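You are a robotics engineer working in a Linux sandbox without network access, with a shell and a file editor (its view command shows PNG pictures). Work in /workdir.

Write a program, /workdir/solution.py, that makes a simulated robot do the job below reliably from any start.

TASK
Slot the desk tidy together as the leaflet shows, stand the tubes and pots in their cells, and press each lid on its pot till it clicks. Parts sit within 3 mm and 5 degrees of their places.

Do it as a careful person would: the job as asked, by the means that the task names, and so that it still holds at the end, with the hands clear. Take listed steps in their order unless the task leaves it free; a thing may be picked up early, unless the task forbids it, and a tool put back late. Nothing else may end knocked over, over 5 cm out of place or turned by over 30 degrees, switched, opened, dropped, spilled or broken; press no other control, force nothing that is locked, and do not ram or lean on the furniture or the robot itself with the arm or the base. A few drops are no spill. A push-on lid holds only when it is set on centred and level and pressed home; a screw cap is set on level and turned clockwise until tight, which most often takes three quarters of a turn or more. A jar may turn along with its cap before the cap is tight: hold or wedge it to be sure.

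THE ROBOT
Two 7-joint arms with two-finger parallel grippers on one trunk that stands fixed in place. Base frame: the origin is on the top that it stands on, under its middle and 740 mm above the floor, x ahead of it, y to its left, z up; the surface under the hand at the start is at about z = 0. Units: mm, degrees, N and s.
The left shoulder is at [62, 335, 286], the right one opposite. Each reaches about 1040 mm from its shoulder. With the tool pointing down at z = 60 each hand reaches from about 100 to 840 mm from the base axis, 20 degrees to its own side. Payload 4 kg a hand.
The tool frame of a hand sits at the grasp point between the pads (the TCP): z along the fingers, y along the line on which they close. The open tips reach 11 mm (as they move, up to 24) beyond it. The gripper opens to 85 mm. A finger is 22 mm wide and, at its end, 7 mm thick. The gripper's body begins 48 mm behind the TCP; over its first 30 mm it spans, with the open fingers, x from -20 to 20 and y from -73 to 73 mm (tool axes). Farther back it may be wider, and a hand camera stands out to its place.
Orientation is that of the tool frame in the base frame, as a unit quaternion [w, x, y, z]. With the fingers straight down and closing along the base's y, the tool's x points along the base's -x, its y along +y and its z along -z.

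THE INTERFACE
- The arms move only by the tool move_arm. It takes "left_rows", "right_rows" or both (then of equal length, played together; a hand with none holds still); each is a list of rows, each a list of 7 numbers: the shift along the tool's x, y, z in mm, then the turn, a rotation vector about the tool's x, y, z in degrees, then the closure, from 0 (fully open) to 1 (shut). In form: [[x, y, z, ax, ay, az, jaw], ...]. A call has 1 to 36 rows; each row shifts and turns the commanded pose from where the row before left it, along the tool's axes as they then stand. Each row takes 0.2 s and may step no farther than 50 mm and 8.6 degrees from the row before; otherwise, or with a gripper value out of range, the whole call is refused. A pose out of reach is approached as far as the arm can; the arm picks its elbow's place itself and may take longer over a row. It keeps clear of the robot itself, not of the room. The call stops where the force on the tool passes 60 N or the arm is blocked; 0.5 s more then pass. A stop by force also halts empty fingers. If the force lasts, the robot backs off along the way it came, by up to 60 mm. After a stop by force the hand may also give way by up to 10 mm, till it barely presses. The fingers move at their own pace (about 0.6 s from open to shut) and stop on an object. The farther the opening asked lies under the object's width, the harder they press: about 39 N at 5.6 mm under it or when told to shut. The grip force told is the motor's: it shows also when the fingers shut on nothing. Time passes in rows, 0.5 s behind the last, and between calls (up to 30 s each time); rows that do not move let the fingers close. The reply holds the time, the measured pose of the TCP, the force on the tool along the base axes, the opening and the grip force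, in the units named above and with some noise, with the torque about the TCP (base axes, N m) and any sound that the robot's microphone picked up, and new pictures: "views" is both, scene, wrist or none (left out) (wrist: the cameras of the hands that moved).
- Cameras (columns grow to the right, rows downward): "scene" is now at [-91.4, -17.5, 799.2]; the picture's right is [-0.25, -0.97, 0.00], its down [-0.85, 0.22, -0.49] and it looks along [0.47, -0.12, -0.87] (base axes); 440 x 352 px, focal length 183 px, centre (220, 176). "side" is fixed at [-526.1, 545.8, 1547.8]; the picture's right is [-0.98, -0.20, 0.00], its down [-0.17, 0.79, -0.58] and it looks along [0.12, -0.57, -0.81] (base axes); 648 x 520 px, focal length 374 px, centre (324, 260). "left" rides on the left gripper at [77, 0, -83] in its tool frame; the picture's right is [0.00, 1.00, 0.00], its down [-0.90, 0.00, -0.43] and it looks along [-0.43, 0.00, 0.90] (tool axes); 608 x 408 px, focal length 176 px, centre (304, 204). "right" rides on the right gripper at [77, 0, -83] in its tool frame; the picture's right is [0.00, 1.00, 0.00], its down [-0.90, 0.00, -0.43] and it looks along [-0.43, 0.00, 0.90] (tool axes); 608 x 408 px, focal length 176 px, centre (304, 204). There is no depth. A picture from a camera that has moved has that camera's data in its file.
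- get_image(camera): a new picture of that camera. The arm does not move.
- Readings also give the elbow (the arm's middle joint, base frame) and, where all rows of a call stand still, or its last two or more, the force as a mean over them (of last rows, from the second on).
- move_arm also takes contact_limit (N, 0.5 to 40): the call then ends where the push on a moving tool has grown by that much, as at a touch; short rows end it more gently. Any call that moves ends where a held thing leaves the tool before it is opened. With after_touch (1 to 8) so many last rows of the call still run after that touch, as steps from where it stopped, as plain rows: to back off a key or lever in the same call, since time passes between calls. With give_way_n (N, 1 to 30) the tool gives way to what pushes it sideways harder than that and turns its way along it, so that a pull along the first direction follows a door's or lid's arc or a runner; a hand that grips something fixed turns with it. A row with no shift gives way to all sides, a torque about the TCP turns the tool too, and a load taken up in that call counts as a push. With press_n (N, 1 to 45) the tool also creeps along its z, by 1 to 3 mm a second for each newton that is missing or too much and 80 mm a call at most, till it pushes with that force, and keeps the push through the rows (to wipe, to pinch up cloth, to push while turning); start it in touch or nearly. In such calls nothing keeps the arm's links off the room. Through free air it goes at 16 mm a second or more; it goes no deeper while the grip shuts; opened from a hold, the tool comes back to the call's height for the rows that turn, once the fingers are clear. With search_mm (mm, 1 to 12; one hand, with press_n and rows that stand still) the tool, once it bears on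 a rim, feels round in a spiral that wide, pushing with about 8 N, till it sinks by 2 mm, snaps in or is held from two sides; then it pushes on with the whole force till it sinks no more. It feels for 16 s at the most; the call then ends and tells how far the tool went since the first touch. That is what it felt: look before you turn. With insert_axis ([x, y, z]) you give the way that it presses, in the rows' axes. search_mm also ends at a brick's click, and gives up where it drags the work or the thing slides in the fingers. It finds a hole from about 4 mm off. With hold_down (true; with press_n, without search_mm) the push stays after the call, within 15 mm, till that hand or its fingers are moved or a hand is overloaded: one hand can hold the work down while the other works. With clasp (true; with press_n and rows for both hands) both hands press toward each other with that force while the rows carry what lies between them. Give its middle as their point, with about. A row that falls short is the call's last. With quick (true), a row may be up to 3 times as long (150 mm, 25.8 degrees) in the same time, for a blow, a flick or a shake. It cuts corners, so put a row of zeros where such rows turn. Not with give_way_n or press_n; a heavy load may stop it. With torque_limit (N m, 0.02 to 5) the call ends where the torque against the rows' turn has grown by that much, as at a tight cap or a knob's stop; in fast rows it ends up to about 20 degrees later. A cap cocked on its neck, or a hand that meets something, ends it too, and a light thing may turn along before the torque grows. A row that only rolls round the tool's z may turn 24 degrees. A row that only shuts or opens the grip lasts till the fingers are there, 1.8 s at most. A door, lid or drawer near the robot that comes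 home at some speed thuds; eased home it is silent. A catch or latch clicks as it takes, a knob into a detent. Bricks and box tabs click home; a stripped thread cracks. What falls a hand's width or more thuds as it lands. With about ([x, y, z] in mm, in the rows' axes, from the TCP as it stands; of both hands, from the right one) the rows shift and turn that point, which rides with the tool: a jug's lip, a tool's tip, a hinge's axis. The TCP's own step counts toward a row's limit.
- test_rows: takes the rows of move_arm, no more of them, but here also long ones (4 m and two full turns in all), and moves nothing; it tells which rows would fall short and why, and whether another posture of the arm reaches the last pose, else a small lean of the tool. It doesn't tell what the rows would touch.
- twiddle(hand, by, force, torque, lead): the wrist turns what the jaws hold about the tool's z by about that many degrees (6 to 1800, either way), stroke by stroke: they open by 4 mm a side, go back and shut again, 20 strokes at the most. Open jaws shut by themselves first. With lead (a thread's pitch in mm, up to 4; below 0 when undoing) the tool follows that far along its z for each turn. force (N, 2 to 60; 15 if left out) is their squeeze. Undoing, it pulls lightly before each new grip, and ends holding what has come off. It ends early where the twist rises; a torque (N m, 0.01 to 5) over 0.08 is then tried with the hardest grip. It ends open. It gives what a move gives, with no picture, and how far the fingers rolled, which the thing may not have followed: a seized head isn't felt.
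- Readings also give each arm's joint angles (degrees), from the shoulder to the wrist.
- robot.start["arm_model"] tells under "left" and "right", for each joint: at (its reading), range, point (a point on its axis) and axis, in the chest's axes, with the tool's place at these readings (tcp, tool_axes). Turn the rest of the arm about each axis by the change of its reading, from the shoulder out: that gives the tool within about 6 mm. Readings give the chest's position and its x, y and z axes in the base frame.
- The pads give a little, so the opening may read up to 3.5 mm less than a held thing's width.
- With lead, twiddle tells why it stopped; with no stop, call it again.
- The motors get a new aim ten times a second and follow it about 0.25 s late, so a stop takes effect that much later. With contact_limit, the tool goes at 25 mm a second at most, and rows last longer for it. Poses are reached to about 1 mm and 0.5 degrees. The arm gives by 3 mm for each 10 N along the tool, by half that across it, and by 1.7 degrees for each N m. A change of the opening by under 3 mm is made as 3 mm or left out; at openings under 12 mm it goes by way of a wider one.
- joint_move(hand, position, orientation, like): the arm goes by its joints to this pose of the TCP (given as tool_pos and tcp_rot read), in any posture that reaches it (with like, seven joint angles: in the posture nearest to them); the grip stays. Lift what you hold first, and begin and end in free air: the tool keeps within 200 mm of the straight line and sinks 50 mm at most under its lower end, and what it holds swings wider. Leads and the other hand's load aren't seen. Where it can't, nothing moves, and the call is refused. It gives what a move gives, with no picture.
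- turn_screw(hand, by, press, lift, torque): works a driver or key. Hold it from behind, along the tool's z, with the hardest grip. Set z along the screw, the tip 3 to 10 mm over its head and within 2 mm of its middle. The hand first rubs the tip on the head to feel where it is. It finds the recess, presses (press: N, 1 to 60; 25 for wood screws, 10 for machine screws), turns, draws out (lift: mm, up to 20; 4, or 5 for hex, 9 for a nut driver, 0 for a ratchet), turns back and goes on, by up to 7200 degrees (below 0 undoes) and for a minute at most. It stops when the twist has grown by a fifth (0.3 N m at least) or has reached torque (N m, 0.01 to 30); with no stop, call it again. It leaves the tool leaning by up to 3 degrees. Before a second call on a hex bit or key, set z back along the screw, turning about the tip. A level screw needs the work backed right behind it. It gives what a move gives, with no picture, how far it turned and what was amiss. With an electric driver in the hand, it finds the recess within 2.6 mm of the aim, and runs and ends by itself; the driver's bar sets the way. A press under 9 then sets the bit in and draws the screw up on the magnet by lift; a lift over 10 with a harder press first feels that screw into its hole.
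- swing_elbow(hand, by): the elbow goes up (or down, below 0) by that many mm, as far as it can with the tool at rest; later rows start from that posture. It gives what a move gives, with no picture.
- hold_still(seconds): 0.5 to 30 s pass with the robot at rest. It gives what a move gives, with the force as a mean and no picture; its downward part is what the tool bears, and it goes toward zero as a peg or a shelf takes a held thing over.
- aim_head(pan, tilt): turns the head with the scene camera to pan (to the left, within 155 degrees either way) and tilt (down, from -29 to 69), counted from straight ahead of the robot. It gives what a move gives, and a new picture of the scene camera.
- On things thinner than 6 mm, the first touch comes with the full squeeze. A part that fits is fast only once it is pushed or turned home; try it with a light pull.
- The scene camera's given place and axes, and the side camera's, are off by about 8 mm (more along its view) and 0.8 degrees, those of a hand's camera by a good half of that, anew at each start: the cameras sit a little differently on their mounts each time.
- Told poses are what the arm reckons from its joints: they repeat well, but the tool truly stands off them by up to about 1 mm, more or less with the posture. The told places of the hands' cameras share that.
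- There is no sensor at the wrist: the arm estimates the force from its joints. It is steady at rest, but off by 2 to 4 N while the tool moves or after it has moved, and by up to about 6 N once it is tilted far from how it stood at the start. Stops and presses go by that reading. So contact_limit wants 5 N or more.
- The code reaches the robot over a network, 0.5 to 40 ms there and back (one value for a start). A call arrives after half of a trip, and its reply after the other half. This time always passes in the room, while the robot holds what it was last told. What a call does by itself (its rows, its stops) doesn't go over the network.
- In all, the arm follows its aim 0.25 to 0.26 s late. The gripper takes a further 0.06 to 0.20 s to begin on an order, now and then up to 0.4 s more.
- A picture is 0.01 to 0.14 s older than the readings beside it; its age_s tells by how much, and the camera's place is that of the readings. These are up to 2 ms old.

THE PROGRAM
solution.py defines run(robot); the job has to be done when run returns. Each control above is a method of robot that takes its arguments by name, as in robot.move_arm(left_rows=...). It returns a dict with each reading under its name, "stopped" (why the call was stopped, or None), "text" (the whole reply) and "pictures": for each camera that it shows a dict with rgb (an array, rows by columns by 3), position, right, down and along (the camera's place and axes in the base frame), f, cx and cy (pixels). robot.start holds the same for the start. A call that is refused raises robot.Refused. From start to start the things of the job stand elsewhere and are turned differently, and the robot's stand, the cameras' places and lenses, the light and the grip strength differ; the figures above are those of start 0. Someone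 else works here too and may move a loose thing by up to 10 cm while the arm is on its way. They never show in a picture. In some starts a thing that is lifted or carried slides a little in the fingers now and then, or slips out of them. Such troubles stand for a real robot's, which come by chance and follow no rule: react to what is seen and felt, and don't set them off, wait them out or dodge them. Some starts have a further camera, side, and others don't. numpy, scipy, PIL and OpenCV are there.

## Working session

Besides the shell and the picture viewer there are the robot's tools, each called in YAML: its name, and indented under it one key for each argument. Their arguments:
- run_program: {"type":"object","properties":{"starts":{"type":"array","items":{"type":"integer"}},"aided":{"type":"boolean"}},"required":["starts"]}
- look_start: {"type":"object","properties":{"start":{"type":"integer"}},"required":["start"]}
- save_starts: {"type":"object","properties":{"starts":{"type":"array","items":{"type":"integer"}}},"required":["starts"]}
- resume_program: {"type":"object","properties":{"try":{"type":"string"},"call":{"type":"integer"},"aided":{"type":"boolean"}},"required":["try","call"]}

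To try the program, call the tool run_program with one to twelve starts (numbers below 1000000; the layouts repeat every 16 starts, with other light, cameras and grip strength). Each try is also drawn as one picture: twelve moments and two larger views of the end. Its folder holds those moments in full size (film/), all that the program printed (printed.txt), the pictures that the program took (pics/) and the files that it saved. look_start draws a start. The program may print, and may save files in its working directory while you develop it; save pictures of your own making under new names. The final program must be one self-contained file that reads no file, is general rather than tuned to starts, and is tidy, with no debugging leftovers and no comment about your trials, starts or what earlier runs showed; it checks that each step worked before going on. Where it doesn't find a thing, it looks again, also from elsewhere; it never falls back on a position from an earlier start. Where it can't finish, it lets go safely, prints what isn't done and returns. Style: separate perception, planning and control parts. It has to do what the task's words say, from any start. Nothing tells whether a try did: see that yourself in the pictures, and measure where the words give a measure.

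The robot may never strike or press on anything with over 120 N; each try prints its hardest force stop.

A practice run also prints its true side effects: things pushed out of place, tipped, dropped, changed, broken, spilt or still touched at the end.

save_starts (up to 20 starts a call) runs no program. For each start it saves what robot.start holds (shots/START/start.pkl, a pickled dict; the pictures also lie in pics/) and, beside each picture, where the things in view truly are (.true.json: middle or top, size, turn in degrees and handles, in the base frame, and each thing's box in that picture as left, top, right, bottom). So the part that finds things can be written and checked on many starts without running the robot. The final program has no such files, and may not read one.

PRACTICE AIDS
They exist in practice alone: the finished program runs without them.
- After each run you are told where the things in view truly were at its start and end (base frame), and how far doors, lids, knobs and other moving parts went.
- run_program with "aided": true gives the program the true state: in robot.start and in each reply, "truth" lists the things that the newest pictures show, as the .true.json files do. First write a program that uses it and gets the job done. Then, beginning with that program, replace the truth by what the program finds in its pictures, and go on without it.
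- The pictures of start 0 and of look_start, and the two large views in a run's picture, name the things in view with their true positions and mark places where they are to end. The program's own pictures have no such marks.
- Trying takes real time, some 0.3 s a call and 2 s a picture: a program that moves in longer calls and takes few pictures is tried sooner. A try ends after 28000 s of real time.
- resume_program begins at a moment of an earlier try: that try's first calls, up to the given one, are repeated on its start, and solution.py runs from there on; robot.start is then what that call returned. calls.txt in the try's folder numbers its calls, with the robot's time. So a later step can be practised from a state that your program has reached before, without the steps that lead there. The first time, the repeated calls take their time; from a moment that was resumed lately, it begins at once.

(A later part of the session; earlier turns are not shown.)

```bash
cd /workdir; ls; ls dev dev/src; cat dev/build.sh; for f in dev/src/*.py; do echo "#### $f"; cat $f; done
```

```text
dev
dump.py
pics
runs
shots
solution.py
start0
dev:
build.sh
cal0.py
dv.py
e1.py
e2.py
e3.py
e4.py
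e5.py
e6.py
mont.py
rec.py
src
t.py
vt.py
xlib.py

dev/src:
00_head.py
05_robot.py
10_kit.py
20_view.py
25_base.py
40_arm.py
#!/bin/bash
cd /workdir; cat dev/src/*.py "$@" > solution.py; python3 -c "import ast;ast.parse(open('solution.py').read())" && wc -l solution.py
#### dev/src/00_head.py
"""Assembles the desk tidy: panels into the base, tubes and pots into their cells, lids on the pots.

Units are mm, degrees and N.  A hand's heading is the compass direction in which its camera looks
when the fingers point down.  The base's own axes are u (across the grooves) and v (along them,
away from the red edge).
"""
import math
from dataclasses import dataclass, field

import cv2
import numpy as np
from scipy.optimize import least_squares
from scipy.spatial.transform import Rotation

# ======================================================================================
# Geometry
# ======================================================================================

DOWN = np.diag([-1.0, 1.0, -1.0])
UP = np.array([0.0, 0.0, 1.0])


def wrap(angle):
    return (angle + 180.0) % 360.0 - 180.0


def turn(vector):
    return Rotation.from_rotvec(vector, degrees=True).as_matrix()


def turn_vector(matrix):
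    return Rotation.from_matrix(matrix).as_rotvec(degrees=True)


def about_z(angle):
    c, s = math.cos(math.radians(angle)), math.sin(math.radians(angle))
    return np.array([[c, -s, 0.0], [s, c, 0.0], [0.0, 0.0, 1.0]])


def bearing(vector):
    return math.degrees(math.atan2(vector[1], vector[0]))


def unit(vectors):
    return vectors / np.maximum(np.linalg.norm(vectors, axis=-1, keepdims=True), 1e-9)


@dataclass
class Pose:
    """A rigid frame: its origin and its axes (columns)."""
    pos: np.ndarray
    rot: np.ndarray

    def __post_init__(self):
        self.pos = np.array(self.pos, float)

    def __matmul__(self, other):
        return Pose(self.apply(other.pos), self.rot @ other.rot)

    def apply(self, points):
        return np.asarray(points, float) @ self.rot.T + self.pos

    def local(self, points):
        return (np.asarray(points, float) - self.pos) @ self.rot

    def inverse(self):
        return Pose(-self.pos @ self.rot, self.rot.T)

    def shifted(self, by):
        return Pose(self.pos + by, self.rot)

    def at_height(self, z):
        return Pose([self.pos[0], self.pos[1], z], self.rot)

    def nudged(self, six):
        """The frame after a shift and a turn in its own axes."""
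        return self @ Pose(six[:3], turn(six[3:]))

    @property
    def yaw(self):
        return bearing(self.rot[:, 0])

    @property
    def heading(self):
        return bearing(self.rot[:, 1]) - 90.0


def level(x, y, z, yaw=0.0):
    return Pose([x, y, z], about_z(yaw))


def pointing_down(pos, heading, lean=0.0):
    """A tool pose with the fingers down, leaning toward the heading by so many degrees."""
    return Pose(pos, about_z(heading) @ turn([0.0, -lean, 0.0]) @ DOWN)


@dataclass
class Box:
    pose: Pose
    half: np.ndarray

    def corners(self):
        signs = np.array([[x, y, z] for x in (-1, 1) for y in (-1, 1) for z in (-1, 1)])
        return self.pose.apply(signs * self.half)

    def hides(self, eye, points, margin=0.0):
        """Which of the points the box hides from the eye."""
        start = self.pose.local(eye)
        way = self.pose.local(points) - start
        way[np.abs(way) < 1e-9] = 1e-9
        half = np.asarray(self.half) + margin
        a, b = (-half - start) / way, (half - start) / way
        enter, leave = np.minimum(a, b).max(-1), np.maximum(a, b).min(-1)
        return (enter < leave) & (enter < 1.0) & (leave > 0.0)

    def distance(self, points):
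        outside = np.abs(self.pose.local(points)) - self.half
        return np.linalg.norm(np.maximum(outside, 0.0), axis=-1) + np.minimum(outside.max(-1), 0.0)


def box_between(low, high, frame=None):
    low, high = np.array(low, float), np.array(high, float)
    pose = Pose((low + high) / 2, np.eye(3))
    return Box(frame @ pose if frame else pose, np.abs(high - low) / 2)


#### dev/src/05_robot.py
# ======================================================================================
# The gripper
# ======================================================================================

FULL_OPENING = 85.0
CAMERA_MOUNT = Pose([77.0, 0.0, -82.6], np.array([[0.0, 1.0, 0.0], [-0.9026, 0.0, -0.4305],
                                                  [-0.4305, 0.0, 0.9026]]).T)


def tip_reach(opening):
    """How far the finger tips stand beyond the TCP."""
    return float(np.interp(opening, [0, 20, 45, 55, 70, 85], [24.3, 24.2, 22.0, 20.2, 16.5, 11.0]))


def gripper_boxes(opening, tool=None):
    """The hand as boxes, in the tool's frame or round the given tool pose."""
    tip, gap = tip_reach(opening), opening / 2
    boxes = [box_between([-20, -42, -100], [20, 42, -48], tool),
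             box_between([-38, -38, -200], [38, 38, -90], tool),
             box_between([-56, -18, -125], [-30, 18, -77], tool)]
    knuckle = 63 + 0.12 * opening
    for side in (-1, 1):
        spans = [(11, gap, gap + 7.5, tip - 7, tip), (11, gap, gap + 12.5, tip - 42, tip - 7),
                 (14, gap, gap + 33, tip - 54, tip - 42)]
        for share in (0.25, 0.5, 0.75, 1.0):
            inner = gap + (5 - gap) * share
            outer = gap + 33 + (knuckle - gap - 33) * share
            top = tip - 54 + (-90 - tip + 54) * share
            bottom = tip - 54 + (-90 - tip + 54) * (share - 0.25)
            spans.append((19.5, inner, outer, top, bottom))
        boxes += [box_between([-x, side * y0, z0], [x, side * y1, z1], tool) for x, y0, y1, z0, z1 in spans]
    return boxes


#### dev/src/10_kit.py
# ======================================================================================
# The kit
# ======================================================================================

PITCH = 56.0
BOARD = 4.0
BASE_HALF = (100.0, 75.5)
BASE_TOP = 15.0
GROOVE_FLOOR = 6.0
GROOVE_HALF = (3.3, 68.5)
GROOVES = (-1.5 * PITCH, -0.5 * PITCH, 0.5 * PITCH, 1.5 * PITCH)

#### dev/src/20_view.py
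# ======================================================================================
# Perception: pictures and the fitting of edges
# ======================================================================================

class View:
    """A picture of a hand's camera, with the pose of the tool at which it was taken."""

    def __init__(self, picture, tool, opening, mount):
        self.rgb = np.asarray(picture["rgb"], np.float32)
        self.focal = float(picture["f"])
        self.centre = np.array([picture["cx"] - 0.5, picture["cy"] - 0.5])
        self.tool, self.opening = tool, opening
        self.remount(mount)

    def remount(self, mount):
        self.mount = mount
        self.camera = self.tool @ mount
        self.free = self._free_pixels()

    def _free_pixels(self):
        """The pixels that the hand itself does not cover."""
        covered = np.zeros(self.rgb.shape[:2], np.uint8)
        for box in gripper_boxes(self.opening):
            corners = box.corners()
            corners[:, 2] = np.maximum(corners[:, 2], -90.0)
            pixels = self.project(corners, self.mount)
            cv2.fillConvexPoly(covered, cv2.convexHull(np.round(pixels).astype(np.int32)), 1)
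        covered = cv2.dilate(covered, np.ones((7, 7), np.uint8))
        covered[:3], covered[-3:], covered[:, :3], covered[:, -3:] = 1, 1, 1, 1
        return 1 - covered

    def project(self, points, camera=None):
        local = (camera or self.camera).local(points)
        return self.centre + self.focal * local[..., :2] / np.maximum(local[..., 2:], 1.0)

    def pick(self, image, pixels, method=cv2.INTER_LINEAR):
        """The image's values at any array of pixel positions."""
        pixels = np.clip(pixels, -50, 5000).astype(np.float32)
        flat = pixels.reshape(len(pixels), -1, 2)
        values = cv2.remap(image, flat[..., 0], flat[..., 1], method)
        return values.reshape(pixels.shape[:-1] + image.shape[2:])

    def sees(self, points, blockers=(), margin=1.5):
        seen = self.pick(self.free, self.project(points), cv2.INTER_NEAREST) > 0
        for blocker in blockers:
            seen &= ~blocker.hides(self.camera.pos, points, margin)
        return seen


@dataclass
class Edges:
    """Points on a thing's edges, in its own frame.

    Across each edge, going the way of `across`, the colour mix `mix` (weights of the logarithms
    of red, green and blue) falls."""
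    points: np.ndarray
    along: np.ndarray
    across: np.ndarray
    mix: np.ndarray
    label: np.ndarray

    def __add__(self, other):
        return Edges(*(np.concatenate(pair) for pair in zip(vars(self).values(), vars(other).values())))

    def __radd__(self, nothing):
        return self

    def __getitem__(self, chosen):
        return Edges(*(values[chosen] for values in vars(self).values()))

    def __len__(self):
        return len(self.points)


BRIGHTNESS = (0.3, 0.5, 0.2)
REDNESS = (1.0, -1.0, 0.0)
GREENNESS = (0.0, 1.0, 0.0)


def line_edge(start, end, across, mix=BRIGHTNESS, label=0, spacing=5.0):
    start, end = np.array(start, float), np.array(end, float)
    count = max(1, round(np.linalg.norm(end - start) / spacing))
    share = (np.arange(count)[:, None] + 0.5) / count
    return Edges(start + share * (end - start), np.tile(unit(end - start), (count, 1)),
                 np.tile(np.array(across, float), (count, 1)), np.tile(mix, (count, 1)), np.full(count, label))


def circle_edge(radius, z, outward, mix=BRIGHTNESS, label=0, count=48):
    angle = np.arange(count) * 2 * np.pi / count
    radial = np.stack([np.cos(angle), np.sin(angle), 0 * angle], -1)
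    return Edges(radius * radial + z * UP, np.cross(UP, radial), outward * radial,
                 np.tile(mix, (count, 1)), np.full(count, label))


@dataclass
class Match:
    """Where a picture shows the edge points that it could show."""
    view: View
    edges: Edges
    pixels: np.ndarray
    normals: np.ndarray
    expected: int

    def misfit(self, pose, camera=None):
        """How far each point lies outside its edge in the picture, in pixels."""
        shown = self.view.project(pose.apply(self.edges.points), camera)
        return ((shown - self.pixels) * self.normals).sum(-1)


def match_edges(view, edges, pose, reach, blockers=(), contrast=0.06):
    """Looks, up to `reach` pixels to either side of each edge point, for the steepest fall."""
    edges = edges[view.sees(pose.apply(edges.points), blockers)]
    if not len(edges):
        return Match(view, edges, np.zeros((0, 2)), np.zeros((0, 2)), 0)
    world = pose.apply(edges.points)
    pixels = view.project(world)
    along = unit(view.project(world + 0.1 * edges.along @ pose.rot.T) - pixels)
    normals = np.stack([-along[:, 1], along[:, 0]], -1)
    normals *= np.sign(((view.project(world + 0.1 * edges.across @ pose.rot.T) - pixels) * normals).sum(-1))[:, None]
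    offsets = np.arange(-reach - 1.0, reach + 1.01, 0.25)
    grid = (pixels[:, None, None] + offsets[None, :, None, None] * normals[:, None, None]
            + np.arange(-1.5, 1.6)[None, None, :, None] * along[:, None, None])
    colours = view.pick(view.rgb, grid, cv2.INTER_CUBIC).mean(2)
    scale = colours.mean(1, keepdims=True) + 12.0
    profile = (colours / scale * edges.mix[:, None]).sum(-1)
    fall = profile[:, :-6] - profile[:, 6:]
    offsets = offsets[3:-3]
    peak = (fall[:, 1:-1] >= fall[:, :-2]) & (fall[:, 1:-1] >= fall[:, 2:])
    nearness = 1.0 - 0.4 * (offsets[1:-1] / reach) ** 2
    best = (fall[:, 1:-1] * peak * nearness).argmax(1) + 1
    index = np.arange(len(best))
    before, at, after = fall[index, best - 1], fall[index, best], fall[index, best + 1]
    found = offsets[best] + 0.125 * np.clip((before - after) / np.minimum(before - 2 * at + after, -1e-9), -2, 2)
    good = peak[index, best - 1] & (at > contrast)
    return Match(view, edges[good], (pixels + found[:, None] * normals)[good], normals[good], len(edges))


@dataclass
class Fit:
    pose: Pose
    matches: list

    def share(self, *labels, within=0.9):
        """The share of the edge points in view that lie on an edge of the picture."""
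        return self.count(*labels, within=within) / max(1, sum(match.expected for match in self.matches))

    def count(self, *labels, within=0.9):
        return sum(int(((np.abs(match.misfit(self.pose)) < within)
                        & (np.isin(match.edges.label, labels) | (not labels))).sum()) for match in self.matches)


FLAT = (60.0, 60.0, 0.0, 0.0, 0.0, 30.0)


def fit_edges(views, edges, guess, slack=FLAT, reaches=(5, 3, 2), blockers=(), contrast=0.06):
    """Moves a thing from the guess till its edges lie on those of the pictures.

    `slack` tells how far it is expected to be off, along and about each of its own axes."""
    slack = np.array(slack, float)
    loose = slack > 0
    change, matches = np.zeros(loose.sum()), []

    def moved(values):
        six = np.zeros(6)
        six[loose] = values
        return guess.nudged(six)

    def misfits(values):
        pose = moved(values)
        return np.concatenate([match.misfit(pose) for match in matches] + [0.5 * values / slack[loose]])

    for reach in reaches:
        pose = moved(change)
        matches = [match_edges(view, edges(view, pose) if callable(edges) else edges, pose, reach, blockers, contrast)
                   for view in views]
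        change = least_squares(misfits, change, loss="cauchy", f_scale=reach / 4, max_nfev=25, xtol=1e-4).x
    return Fit(moved(change), matches)


#### dev/src/25_base.py
GROOVE_EDGE, SIDE_EDGE, BACK_EDGE, RED_EDGE = range(4)
GLARE = 0.3


def base_edges():
    (hu, hv), (gu, gv), z = BASE_HALF, GROOVE_HALF, BASE_TOP
    edges = sum(line_edge([u + s * gu, -gv + 5, z], [u + s * gu, gv - 5, z], [-s, 0, 0], label=GROOVE_EDGE)
                for u in GROOVES for s in (-1, 1))
    edges += sum(line_edge([s * hu, -gv + 4, z], [s * hu, hv - 4, z], [s, 0, 0], label=SIDE_EDGE) for s in (-1, 1))
    edges += line_edge([-hu + 4, hv, z], [hu - 4, hv, z], [0, 1, 0], label=BACK_EDGE, spacing=3)
    edges += sum(line_edge([u + 7, -gv, z], [u + PITCH - 7, -gv, z], [0, -1, 0], GREENNESS, RED_EDGE, 3)
                 for u in GROOVES[:-1])
    return edges + line_edge([-hu + 4, -hv, z], [hu - 4, -hv, z], [0, -1, 0], REDNESS, RED_EDGE, 3)


BASE_EDGES = base_edges()


def calibrate(views, base):
    """The camera's true mount and the base's pose, from views of the bare base."""
    start = views[0].mount
    places = [fit_edges([view], BASE_EDGES, base, (60, 60, 8, 0, 0, 30), (7, 5, 3, 2)) for view in views]
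    matches = [place.matches[0] for place in places if place.share() > 0.5]
    slack = np.array([5.0, 5.0, 8.0, 1.0, 1.0, 1.0, 50.0, 50.0, 0.1, 30.0, 1.0])

    def unpack(values):
        return start.nudged(values[:6]), base.nudged([*values[6:9], 0.0, 0.0, values[9]])

    def misfits(values):
        mount, pose = unpack(values)
        return np.concatenate([match.misfit(pose, match.view.tool @ mount) + values[10] * (match.edges.mix[:, 1] > 0)
                               for match in matches])

    values = np.zeros(11)
    for scale in (2.0, 0.5, 0.4):
        values = least_squares(lambda v: np.r_[misfits(v), 0.3 * v / slack], values, loss="soft_l1", f_scale=scale).x
        mount, pose = unpack(values)
        for view in views:
            view.remount(mount)
        matches = [match_edges(view, BASE_EDGES, pose, 2) for view in views]
    return mount, Fit(pose, matches)


#### dev/src/40_arm.py
# ======================================================================================
# Control
# ======================================================================================

class Arm:
    """One arm: its readings, its moves and its camera."""

    def __init__(self, robot, side):
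        self.robot, self.side = robot, side
        self.mirror = 1.0 if side == "left" else -1.0
        self.mount = CAMERA_MOUNT
        self.reply = robot.start
        self.aim = self.pose
        self.asked = self.opening
        joints = np.array(robot.start["arm_model"][side]["point"]) + robot.start["chest position"]
        self.shoulder = np.array([*joints[0, :2], joints[1, 2]])
        self.upper_arm = np.linalg.norm(joints[3] - joints[1])
        self.forearm = np.linalg.norm(joints[5] - joints[3])
        self.hand_length = np.linalg.norm(self.pose.pos - joints[5])

    @property
    def pose(self):
        w, x, y, z = self.reply[f"{self.side}_tcp_rot"]
        return Pose(self.reply[f"{self.side}_tool_pos"], Rotation.from_quat([x, y, z, w]).as_matrix())

    @property
    def opening(self):
        return self.reply[f"{self.side}_opening"]

    @property
    def force(self):
        return np.array(self.reply[f"{self.side}_contact_force"])

    @property
    def joints(self):
        return np.array(self.reply[f"{self.side}_joint angles"])

    def posture(self, tool):
        """The joint angles for a pose with the fingers down and the elbow up; None out of reach."""
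        wrist = tool.pos - self.hand_length * tool.rot[:, 2] - self.shoulder
        span, a, b = np.linalg.norm(wrist), self.upper_arm, self.forearm
        bend = (span ** 2 - a ** 2 - b ** 2) / (2 * a * b)
        if not -0.81 < bend < 0.97:
            return None
        elbow = math.degrees(math.acos(bend))
        lift = math.degrees(math.acos(wrist[2] / span) - math.acos((span ** 2 + a ** 2 - b ** 2) / (2 * a * span)))
        way = bearing(wrist)
        return np.array([-self.mirror * way, lift, 0.0, elbow, 0.0, 180.0 - lift - elbow,
                         wrap(180.0 + self.mirror * (way - tool.heading))])

    def _rows(self, poses):
        closure = float(np.clip(1.0 - self.asked / FULL_OPENING, 0.0, 1.0))
        rows, before = [], self.aim
        for pose in poses:
            step = before.inverse() @ pose
            rows.append([*map(float, step.pos), *map(float, turn_vector(step.rot)), closure])
            before = pose
        return rows

    def follow(self, poses, **options):
        """Moves through the poses, one a row.  Returns why it stopped early, or None."""
        for first in range(0, len(poses), 36):
            part = poses[first:first + 36]
            self.reply = self.robot.move_arm(**{f"{self.side}_rows": self._rows(part)}, **options)
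            way = np.linalg.norm(part[-1].pos - self.aim.pos)
            self.aim = part[-1]
            self._trust_readings(1.0 if self.reply["stopped"] or "press_n" in options else 0.7 if way > 60 else 0.3)
            if self.reply["stopped"]:
                return self.reply["stopped"]
        return None

    def _trust_readings(self, share):
        """Rows are steps from the pose last commanded, which is known only by where the tool got to."""
        off = self.aim.inverse() @ self.pose
        six = np.r_[off.pos, turn_vector(off.rot)]
        if share == 1.0 or np.linalg.norm(six[:3]) > 6.0 or np.linalg.norm(six[3:]) > 3.0:
            self.aim = self.pose
        else:
            self.aim = self.aim.nudged(six * np.repeat([share, 0.3 * share], 3))

    def line_to(self, goal, step=40.0, spin=None):
        """Poses along the straight way to the goal; `spin` is the turn about the vertical on the way."""
        start = self.aim
        spin = wrap(goal.heading - start.heading) if spin is None else spin
        rest = turn_vector((about_z(spin) @ start.rot).T @ goal.rot)
        count = max(1, math.ceil(max(np.linalg.norm(goal.pos - start.pos) / step,
                                     (abs(spin) + np.linalg.norm(rest)) / 8.4)))
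        return [Pose(start.pos + share * (goal.pos - start.pos), about_z(share * spin) @ start.rot @ turn(share * rest))
                for share in np.arange(1, count + 1) / count]

    def move(self, goal, step=40.0, **options):
        return self.follow(self.line_to(goal, step), **options)

    def settle(self, goal, within=0.5, angle=0.4, tries=4):
        """Trims the aim till the measured pose is at the goal."""
        for _ in range(tries):
            shift, twist = goal.pos - self.pose.pos, turn_vector(goal.rot @ self.pose.rot.T)
            if np.linalg.norm(shift[:2]) < within and abs(shift[2]) < 1.0 and np.abs(twist).max() < angle:
                break
            trim = np.where(np.abs(twist) < 0.8 * angle, 0.0, 0.6 * twist)
            self.move(Pose(self.aim.pos + 0.6 * shift, turn(trim) @ self.aim.rot))

    def grip(self, opening):
        self.asked = opening
        self.follow([self.aim] * 3)

    def look(self):
        self.follow([self.aim], views="wrist")
        picture = self.reply["pictures"][self.side]
        axes = np.array([picture["right"], picture["down"], picture["along"]]).T
        tool = Pose(self.pose.pos, Rotation.from_matrix(axes @ CAMERA_MOUNT.rot.T).as_matrix())
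        return View(picture, tool, self.opening, self.mount)

    def swing_to(self, goal):
        """Goes to the pose by the joints, into the posture with the elbow up."""
        x, y, z, w = Rotation.from_matrix(goal.rot).as_quat()
        self.reply = self.robot.joint_move(hand=self.side, position=goal.pos.tolist(), orientation=[w, x, y, z],
                                           like=self.posture(goal).tolist())
        self.aim = self.pose

    def travel(self, goal):
        wanted = self.posture(goal)
        spin = -self.mirror * (wanted[6] - self.joints[6] + wanted[0] - self.posture(self.aim)[0])
        spin += wrap(goal.heading - self.aim.heading - spin)
        return self.follow(self.line_to(goal, spin=spin))
```

```bash
cd /workdir; for f in dev/rec.py dev/e5.py dev/e6.py dev/dv.py dump.py; do echo "#### $f"; cat $f; done
```

```text
#### dev/rec.py


# ---- development recorder ----
import pickle as _pk, sys as _sys, time as _tm
_LOG=[]
_look=Arm.look
def _rec_look(self,*a,**k):
    v=_look(self,*a,**k)
    f=_sys._getframe(1); tags=[]
    while f and len(tags)<4: tags.append(f.f_code.co_name); f=f.f_back
    with open('views.pkl','ab') as fh:
        _pk.dump(dict(tag='<'.join(tags),side=self.side,rgb=v.rgb.astype(np.uint8),f=v.focal,tool=(v.tool.pos,v.tool.rot),opening=v.opening,
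                  mount=(self.mount.pos,self.mount.rot),time=self.reply['time'],truth=self.reply.get('truth')),fh)
    return v
Arm.look=_rec_look
np.set_printoptions(precision=2,suppress=True,linewidth=200)
def show(a,tag=''):
    r=a.reply; s=a.side
    d=a.aim.inverse()@a.pose
    extra=[l for l in r['text'].split('\n') if not l.startswith(('left_','right_','time','chest','head','left joints','right joints'))]
    print(f"{r['time']:.1f}",tag,s,a.pose.pos,'hd %.1f'%a.pose.heading,'off',d.pos,turn_vector(d.rot),'F',r[s+'_contact_force'],'T',r[s+'_wrist_torque'],'op',a.opening,r[s+'_grasp_force'],extra or '')
def resumed(robot,n=0):
    if 'arm_model' not in robot.start:
        st=_pk.load(open(f'/workdir/shots/{n}/start.pkl','rb')); print('no arm model'); robot.start['arm_model']=st['arm_model']
#### dev/e5.py
def eye(target,heading,lean,dist,side=0,look=15):
    t=pointing_down([0,0,0],heading,lean)
    d=about_z(heading)@turn([0,-(lean+look),0])@np.array([0,0,-1.])
    return t.shifted(np.array(target)-d*dist-t.rot@CAMERA_MOUNT.pos+side*t.rot[:,1])
def run(robot):
    T=robot.start['truth']; T=T['things'] if isinstance(T,dict) else T
    b=[t for t in T if t['name']=='grooved base'][0]
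    base=level(*b['centre'][:2],0,b['yaw'])
    L,R=Arm(robot,'left'),Arm(robot,'right')
    R.swing_to(pointing_down([330,-480,300],180)); print(R.joints,R.posture(R.pose))
    L.swing_to(pointing_down([350,0,280],90)); print(L.joints,L.posture(L.pose))
    c=base.apply([0,0,15])
    way=bearing(c-L.shoulder)
    views=[]
    for hd,lean,dist,side in [(60,0,260,-60),(60,-15,230,60),(150,10,250,60),(150,-10,220,-60),(240,0,230,0),(300,0,230,0)]:
        L.travel(eye(c,way+hd,lean,dist,side)); show(L); print(L.joints); views.append(L.look())
    t=_tm.time(); L.mount,fit=calibrate(views,base); print(_tm.time()-t)
    d=CAMERA_MOUNT.inverse()@L.mount; print('mount',d.pos,turn_vector(d.rot),'base',fit.pose.pos,fit.pose.yaw,fit.share())
    for v in views:
        f=fit_edges([v],BASE_EDGES,fit.pose,(60,60,5,0,0,30)); print(f.pose.pos,f.pose.yaw,f.share())
    for g in [eye([355,112,15],90,0,240),eye([355,112,15],180,0,240),eye([470,-100,15],180,0,240),eye([470,-100,15],90,0,240),eye([355,112,15],0,0,240)]:
        L.travel(g); L.look(); print(L.joints)
    L.asked=22
    L.move(pointing_down([355,61,125],0)); L.look()
    g=pointing_down([355,61,62-20+24],0)
    L.move(g,step=15); L.settle(g); show(L,'at'); L.look()
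    L.grip(0); show(L,'grip'); L.look()
    L.move(L.aim.shifted([0,0,15]),step=5); show(L,'up'); 
    L.move(L.aim.shifted([0,0,100])); show(L,'up'); L.look()
    g=pointing_down(fit.pose.apply([84,0,15+36+24+25]),fit.pose.yaw+90)
    L.travel(g.at_height(180)); print(L.joints); L.move(g); L.look()
    L.move(g.shifted(fit.pose.rot@[-28,0,0])); L.look()
    L.move(g.shifted(fit.pose.rot@[-28,20,-15])); L.look()
    L.move(g.shifted(fit.pose.rot@[0,0,-18])); L.look()
    print(L.reply['truth'])
#### dev/e6.py
def run(robot):
    print(list(robot.start))
    resumed(robot)
    L=Arm(robot,'left'); L.asked=0
    L.mount=CAMERA_MOUNT.nudged([0.82,-1.51,7.34,-0.04,0.21,-0.29])
    base=level(230.35,-117.42,0,-5.7)
    for du,dv in [(0,0),(0,.6),(0,1.2),(0,-.6),(0,-1.2),(1,0),(1.6,0),(2.2,0),(-1,0),(-1.6,0),(-2.2,0)]:
        v=L.look()
        f=fit_edges([v],BASE_EDGES,base,(60,60,2,0,0,30),blockers=[box_between([-68,-2,0],[68,2,60],v.tool)]); base=f.pose
        print('base',base.pos,round(base.yaw,2),round(f.share(),2),[ (t['centre'],t['yaw'],t['tilt']) for t in L.reply['truth'] if t['name']=='sloping panel' and t['centre'][1]<0])
        g=pointing_down(base.apply([84+du,dv,15+59.7+3]),base.yaw+90)
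        L.move(g); L.settle(g,0.3,tries=6); print('TRY',du,dv,'actual',base.local(L.pose.pos)-[84,0,59.7],round(wrap(L.pose.heading-90-base.yaw),2)); show(L)
        s=L.move(L.aim.shifted([0,0,-14]),step=1.5,contact_limit=6); print('   end',base.local(L.pose.pos)-[84,0,59.7],s); show(L)
        L.follow([L.aim]*2); show(L)
        L.move(g.shifted([0,0,5]),step=5)
    print(L.reply['text'])
#### dev/dv.py
import sys,pickle,glob,numpy as np,cv2,types,os
sys.path.insert(0,'/workdir/dev')
src=''.join(open(f).read() for f in sorted(glob.glob('/workdir/dev/src/*.py')))
open('/tmp/sol_mod.py','w').write(src); sys.path.insert(0,'/tmp')
from sol_mod import *
from vt import save
np.set_printoptions(precision=2,suppress=True,linewidth=200)
def rundir(n): return sorted(glob.glob(f'/workdir/runs/{int(n):03d}_*'))[0]
def views(n,mount=None):
    out=[]
    with open(rundir(n)+'/views.pkl','rb') as fh:
        while True:
            try: d=pickle.load(fh)
            except EOFError: break
            v=View(dict(rgb=d['rgb'],f=d['f'],cx=304,cy=204),Pose(*d['tool']),d['opening'],Pose(*d['mount']))
            v.tag,v.side,v.time,v.truth=d['tag'],d['side'],d['time'],d['truth']; out.append(v)
    for s in('left','right'):
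        vs=[v for v in out if v.side==s]
        for v in vs: v.remount(vs[-1].mount)
    return out
def pic(v,sc=1.5,crop=None,gain=1,pts=(),mask=False,text=None):
    im=v.rgb.copy()
    if gain!=1: im=255*(im/255)**(1/gain)
    if mask: im[v.free==0]=im[v.free==0]*[1,.6,.6]+[40,0,0]
    x0,y0,x1,y1=crop or (0,0,608,408)
    im=np.clip(cv2.resize(im[y0:y1,x0:x1],None,fx=sc,fy=sc,interpolation=cv2.INTER_CUBIC),0,255).astype(np.uint8)
    for P,col in pts:
        P=np.asarray(P,float)
        if not len(P): continue
        q=v.project(P) if P.shape[-1]==3 else P
        for a in q.reshape(-1,2):
            if np.abs(a).max()<3000: cv2.circle(im,(int(((a[0]+.5-x0)*sc-.5)*16),int(((a[1]+.5-y0)*sc-.5)*16)),16,col,-1,cv2.LINE_AA,4)
    if text: cv2.putText(im,str(text),(3,14),0,0.5,(255,255,0),1)
    return im
def flat(v,frame,ur,vr,res=4,gain=1,grid=10):
    a=np.arange(ur[0],ur[1],1/res);b=np.arange(vr[1],vr[0],-1/res)
    P=frame.apply(np.stack(np.broadcast_arrays(a[None],b[:,None],0.),-1))
    im=np.clip(v.pick(v.rgb,v.project(P),cv2.INTER_CUBIC),0,255)
    im=(255*(im/255.)**(1/gain)).astype(np.uint8)
    if grid:
        for g in range(int(np.ceil(ur[0]/grid))*grid,int(ur[1]),grid):
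            c=int((g-ur[0])*res); cv2.putText(im,str(g),(c-10,12),0,0.33,(0,255,255),1)
            for h in range(int(np.ceil(vr[0]/grid))*grid,int(vr[1]),grid):
                r=int((vr[1]-h)*res); cv2.circle(im,(c,r),1,(0,255,255),-1)
        for h in range(int(np.ceil(vr[0]/grid))*grid,int(vr[1]),grid):
            r=int((vr[1]-h)*res); cv2.putText(im,str(h),(2,r+4),0,0.33,(0,255,255),1)
    return im
#### dump.py
import json,glob,pickle,sys
for s in range(16):
    T={}
    for f in glob.glob(f'shots/{s}/pics/*.true.json'):
        for t in json.load(open(f))['things']:
            T[(t['name'],tuple(t['centre']))]=t
    st=pickle.load(open(f'shots/{s}/start.pkl','rb'))
    out=[]
    for k in sorted(T):
        t=T[k]
        n=t['name'].split()
        if n[0] in('medium','tall'): continue
        if n[0]=='sloping' and any(o.startswith('sl') for o in out): continue
        out.append(f"{n[0][:3]}{n[-1][0]} {int(t['centre'][0])},{int(t['centre'][1])}"+(f" yaw{int(t['yaw'])}" if n[0] in('grooved','sloping','low') else ''))
    print(s,len(T),'; '.join(out))
```

View /workdir/start0/pics/000_scene.png

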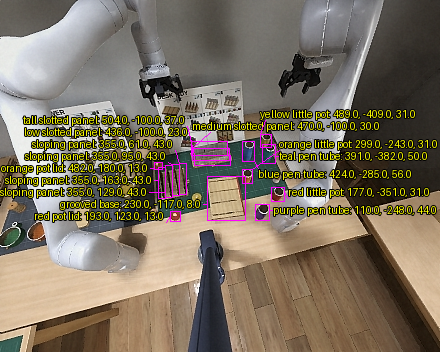

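View /workdir/start0/pics/000_left.png

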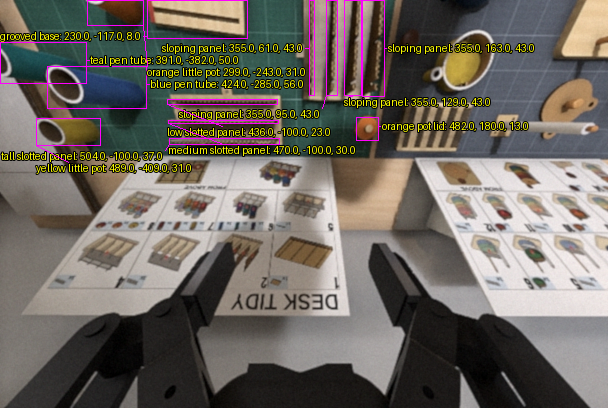

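```bash
cd /workdir; python3 dump.py; cat shots/0/pics/000_left.true.json | head -80; cat dev/vt.py dev/mont.py; ls runs runs/007_start0
```

```text
0 16 blut 424,-285; grob 230,-117 yaw-6; lowp 436,-100 yaw-90; orap 299,-243; oral 482,180; purt 110,-248; redp 177,-351; redl 193,123; slop 355,61 yaw-90; teat 391,-382; yelp 489,-409
1 16 blut 343,-364; grob 311,-45 yaw-86; lowp 436,-50 yaw-90; orap 178,7; oral 576,233; purt 463,-228; redp 250,-208; redl 135,-91; slop 355,111 yaw-90; teat 159,-227; yelp 592,-321
2 16 blut 491,-310; grob 276,-60 yaw6; lowp 436,0 yaw-90; orap 361,-326; oral 495,259; purt 365,-253; redp 122,-17; redl 86,116; slop 355,161 yaw-90; teat 460,-199; yelp 247,-200
3 16 blut 437,-290; grob 228,-47 yaw180; lowp 436,0 yaw-90; orap 405,-182; oral 261,91; purt 567,-289; redp 197,-230; redl 370,84; slop 355,161 yaw-90; teat 333,-283; yelp 314,-198
4 16 blut 572,-292; grob 170,-32 yaw75; lowp 436,0 yaw-90; orap 166,-218; oral 328,83; purt 469,-201; redp 362,-192; redl 159,185; slop 355,161 yaw-90; teat 426,-278; yelp 336,-301
5 16 blut 541,-334; grob 294,-76 yaw-80; lowp 436,-50 yaw-90; orap 143,-115; oral 573,229; purt 72,-109; redp 458,-256; redl 172,111; slop 355,111 yaw-90; teat 359,-345; yelp 201,-262
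6 16 blut 472,-148; grob 231,-17 yaw109; lowp 436,0 yaw-90; orap 455,-227; oral 482,302; purt 351,-197; redp 242,-184; redl 32,148; slop 355,161 yaw-90; teat 443,-288; yelp 352,-272
7 16 blut 536,-222; grob 329,15 yaw-93; lowp 436,0 yaw-90; orap 114,-45; oral 149,143; purt 89,-126; redp 280,-210; redl 181,31; slop 355,161 yaw-90; teat 487,-310; yelp 430,-146
8 16 blut 513,-268; grob 202,18 yaw117; lowp 436,0 yaw-90; orap 296,-192; oral 420,308; purt 376,-147; redp 375,87; redl 175,219; slop 355,161 yaw-90; teat 496,-161; yelp 336,-293
9 16 blut 486,-276; grob 327,-75 yaw-94; lowp 436,-100 yaw-90; orap 161,-131; oral 476,77; purt 361,-226; redp 198,-233; redl 115,-1; slop 355,61 yaw-90; teat 270,-322; yelp 402,-354
10 16 blut 333,-306; grob 333,15 yaw-88; lowp 436,0 yaw-90; orap 288,-179; oral 383,-166; purt 100,87; redp 166,-59; redl 200,109; slop 355,161 yaw-90; teat 411,-260; yelp 98,-147
11 16 blut 574,-342; grob 310,-54 yaw-86; lowp 436,-50 yaw-90; orap 164,-167; oral 478,91; purt 375,-238; redp 168,-248; redl 124,59; slop 355,111 yaw-90; teat 470,-226; yelp 495,-314
12 16 blut 525,-404; grob 313,-84 yaw-89; lowp 436,-100 yaw-90; orap 244,-246; oral 611,173; purt 375,-231; redp 155,-196; redl 107,-86; slop 355,61 yaw-90; teat 425,-320; yelp 180,-395
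13 16 blut 470,-197; grob 283,14 yaw-90; lowp 436,0 yaw-90; orap 147,87; oral 490,222; purt 375,-231; redp 527,-282; redl 166,176; slop 355,161 yaw-90; teat 244,-133; yelp 107,-113
14 16 blut 305,-238; grob 309,-80 yaw-87; lowp 436,-100 yaw-90; orap 146,-148; oral 483,56; purt 449,-302; redp 259,-322; redl 167,74; slop 355,61 yaw-90; teat 450,-419; yelp 358,-367
15 16 blut 433,-235; grob 299,-38 yaw-88; lowp 436,-50 yaw-90; orap 308,-198; oral 481,92; purt 163,-24; redp 236,-233; redl 146,187; slop 355,111 yaw-90; teat 439,-364; yelp 574,-318
{"time_s": 0.0, "things": [{"name": "grooved base", "centre": [230.0, -117.0, 8.0], "size": [200.0, 151.0, 15.0], "yaw": -6.0, "tilt": 0, "foot_top_z": [0.0, 15.0], "box": [147, 0, 247, 38]}, {"name": "sloping panel", "centre": [355.0, 163.0, 43.0], "size": [4.0, 136.0, 73.0], "yaw": -90.0, "tilt": 0, "foot_top_z": [6.0, 79.0], "box": [362, 0, 384, 96]}, {"name": "sloping panel", "centre": [355.0, 129.0, 43.0], "size": [4.0, 136.0, 73.0], "yaw": -90.0, "tilt": 0, "foot_top_z": [6.0, 79.0], "box": [344, 0, 361, 95]}, {"name": "sloping panel", "centre": [355.0, 95.0, 43.0], "size": [4.0, 136.0, 73.0], "yaw": -90.0, "tilt": 0, "foot_top_z": [6.0, 79.0], "box": [326, 0, 337, 95]}, {"name": "sloping panel", "centre": [355.0, 61.0, 43.0], "size": [4.0, 136.0, 73.0], "yaw": -90.0, "tilt": 0, "foot_top_z": [6.0, 79.0], "box": [309, 0, 314, 95]}, {"name": "low slotted panel", "centre": [436.0, -100.0, 23.0], "size": [192.0, 4.0, 34.0], "yaw": -90.0, "tilt": 0, "foot_top_z": [6.0, 40.0], "box": [167, 99, 277, 104]}, {"name": "medium slotted panel", "centre": [470.0, -100.0, 30.0], "size": [192.0, 4.0, 48.0], "yaw": -90.0, "tilt": 0, "foot_top_z": [6.0, 54.0], "box": [168, 120, 278, 123]}, {"name": "tall slotted panel", "centre": [504.0, -100.0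, 37.0], "size": [192.0, 4.0, 62.0], "yaw": -90.0, "tilt": 0, "foot_top_z": [6.0, 68.0], "box": [169, 138, 279, 144]}, {"name": "blue pen tube", "centre": [424.0, -285.0, 56.0], "size": [44.0, 44.0, 112.0], "yaw": 99.0, "tilt": 0, "foot_top_z": [0.0, 112.0], "box": [47, 66, 146, 108]}, {"name": "teal pen tube", "centre": [391.0, -382.0, 50.0], "size": [44.0, 44.0, 100.0], "yaw": 6.0, "tilt": 0, "foot_top_z": [0.0, 100.0], "box": [0, 42, 86, 83]}, {"name": "purple pen tube", "centre": [110.0, -248.0, 44.0], "size": [44.0, 44.0, 88.0], "yaw": -104.0, "tilt": 0, "foot_top_z": [0.0, 88.0]}, {"name": "red little pot", "centre": [177.0, -351.0, 31.0], "size": [44.0, 44.0, 62.0], "yaw": -178.0, "tilt": 0, "foot_top_z": [0.0, 62.0]}, {"name": "orange little pot", "centre": [299.0, -243.0, 31.0], "size": [44.0, 44.0, 62.0], "yaw": -86.0, "tilt": 0, "foot_top_z": [0.0, 62.0], "box": [87, 0, 143, 25]}, {"name": "yellow little pot", "centre": [489.0, -409.0, 31.0], "size": [44.0, 44.0, 62.0], "yaw": 30.0, "tilt": 0, "foot_top_z": [0.0, 62.0], "box": [36, 118, 100, 145]}, {"name": "red pot lid", "centre": [193.0, 123.0, 13.0], "size": [44.0, 44.0, 26.0], "yaw": -98.0, "tilt": 0, "foot_top_z": [0.0, 26.0]}, {"name": "orange pot lid", "centre": [482.0, 180.0, 13.0], "size": [44.0, 44.0, 26.0], "yaw": 17.0, "tilt": 0, "foot_top_z": [0.0, 26.0], "box": [356, 117, 378, 140]}]}import numpy as np,cv2,json,pickle
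def load(f):
    p=json.load(open(f[:-4]+'.json')); p={k:(np.array(v) if isinstance(v,list) else v) for k,v in p.items()}
    p['rgb']=cv2.imread(f)[...,::-1].copy(); return p
def proj(p,P):
    d=np.asarray(P,float)-p['position']; z=d@p['along']
    return np.stack([p['cx']+p['f']*(d@p['right'])/z,p['cy']+p['f']*(d@p['down'])/z],-1)
def rect(p,o,u,v,ur,vr,res=5,grid=10,gain=1,off=0.5):
    a=np.arange(ur[0],ur[1],1/res);b=np.arange(vr[1],vr[0],-1/res)
    P=np.array(o,float)+a[None,:,None]*np.array(u,float)+b[:,None,None]*np.array(v,float)
    q=(proj(p,P)-off).astype(np.float32)
    im=cv2.remap(p['rgb'],q[...,0],q[...,1],cv2.INTER_CUBIC)
    if gain!=1: im=(255*(im/255.)**(1/gain)).astype(np.uint8)
    if grid:
        for g in range(int(np.ceil(ur[0]/grid))*grid,int(ur[1]),grid):
            c=int((g-ur[0])*res); cv2.line(im,(c,0),(c,8),(0,255,255),1); cv2.putText(im,str(g),(c-10,20),0,0.35,(0,255,255),1)
            for h in range(int(np.ceil(vr[0]/grid))*grid,int(vr[1]),grid):
                r=int((vr[1]-h)*res); cv2.circle(im,(c,r),1,(0,255,255),-1)
        for h in range(int(np.ceil(vr[0]/grid))*grid,int(vr[1]),grid):
            r=int((vr[1]-h)*res); cv2.putText(im,str(h),(2,r+4),0,0.35,(0,255,255),1)
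    return im
def save(f,ims,cols=1):
    if not isinstance(ims,list): ims=[ims]
    ims=[i if i.ndim==3 else np.dstack([i]*3) for i in ims]
    H=max(i.shape[0] for i in ims);W=max(i.shape[1] for i in ims)
    ims=[np.pad(i,((0,H-i.shape[0]),(0,W-i.shape[1]),(0,0))) for i in ims]
    while len(ims)%cols: ims.append(np.zeros_like(ims[0]))
    cv2.imwrite(f,np.vstack([np.hstack(ims[i:i+cols]) for i in range(0,len(ims),cols)])[...,::-1])
import sys,cv2,numpy as np
# usage: mont.py out cols scale flip files...
out,cols,sc,flip=sys.argv[1],int(sys.argv[2]),float(sys.argv[3]),int(sys.argv[4])
ims=[]
for f in sys.argv[5:]:
    crop=None
    if ':' in f: f,c=f.split(':'); crop=[int(v) for v in c.split(',')]
    im=cv2.imread(f)
    if crop: im=im[crop[1]:crop[3],crop[0]:crop[2]]
    if flip: im=im[::-1,::-1]
    im=cv2.resize(im,None,fx=sc,fy=sc,interpolation=cv2.INTER_CUBIC if sc>1 else cv2.INTER_AREA)
    cv2.putText(im,f.split('/')[-1][:-4],(3,14),0,0.5,(0,255,255),1)
    ims.append(im)
H=max(i.shape[0] for i in ims);W=max(i.shape[1] for i in ims)
ims=[np.pad(i,((0,H-i.shape[0]),(0,W-i.shape[1]),(0,0))) for i in ims]
while len(ims)%cols: ims.append(np.zeros_like(ims[0]))
cv2.imwrite(out,np.vstack([np.hstack(ims[i:i+cols]) for i in range(0,len(ims),cols)]))
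runs:
002_start1
003_start0
004_start0
005_start0
006_start0
007_start0
008_start0

runs/007_start0:
calls.txt
film
film.png
pics
printed.txt
solution.py
views.pkl
```

```bash
cd /workdir; cat > dev/e7.py <<'EOF'
def run(robot):
    resumed(robot)
    L=Arm(robot,'left'); L.asked=0
    L.mount=CAMERA_MOUNT.nudged([0.82,-1.51,7.34,-0.04,0.21,-0.29])
    base=level(230.35,-117.42,0,-5.7)
    grasp=pointing_down([0,0,59.7],90)     # tool in part frame (origin bottom centre)
    def tool(base,du,v,z,th,s,dyaw):
        corner=Pose([84+du,v,z],about_z(dyaw)@turn([-s*th,0,0]))
        return base@corner@Pose([0,-s*68,0],np.eye(3))@grasp
    for mode,du,dv,dyaw,s in [(0,0,0,0,1),(0,0,1.5,0,-1),(0,0,-1,0,1),(0,.8,0,0,-1),(0,-.8,0,1,1),(0,0,1,-1,-1),(0,1.5,0,0,1),(0,-1.5,0,0,-1),(1,0,1.5,0,1),(1,2,-1.5,0,1),(1,-2.5,0,.7,1)]:
        v=L.look()
        f=fit_edges([v],BASE_EDGES,base,(60,60,2,0,0,30),blockers=[box_between([-68,-2,0],[68,2,60],v.tool)]); base=f.pose
        print('base',base.pos,round(base.yaw,2),round(f.share(),2))
        print('TRY',mode,du,dv,dyaw,s); t0=L.reply['time']
        if mode==0:
            g=tool(base,du,s*64.5+dv,18,4,s,dyaw)
            L.move(g); L.settle(g,0.3,tries=4); off=g.inverse()@L.aim
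            st=L.move(tool(base,du,s*64.5+dv,10,4,s,dyaw)@off,step=2,contact_limit=6); show(L,'corner '+str(st))
            if not st:
                rows=[tool(base,du,s*(64.5+k*1.1)+dv,10,4,s,dyaw)@off for k in range(1,5)]
                rows+=[tool(base,du,s*(68.9+k*.2)+dv,10,4-k*4/6,s,dyaw)@off for k in range(1,7)]
                rows+=[tool(base,du,s*70.1+dv,z,0,s,dyaw)@off for z in(8.5,7,5.5,4,2.5)]
                st=L.follow(rows,contact_limit=8)
        else:
            g=tool(base,du,s*68+dv,17,0,s,dyaw)
            L.move(g); L.settle(g,0.3,tries=4)
            st=L.follow([L.aim]*3,press_n=12,search_mm=4)
        print('   end',base.local(L.pose.apply([0,0,59.7]))-[84,0,0],st,L.reply['time']-t0); show(L)
        print([ (t['centre'],t['yaw'],t['tilt']) for t in L.reply['truth'] if t['name']=='sloping panel' and t['centre'][1]<0])
        L.move(L.aim.at_height(59.7+23),step=4)
EOF
dev/build.sh dev/rec.py dev/e7.py
```

```text
575 solution.py
```

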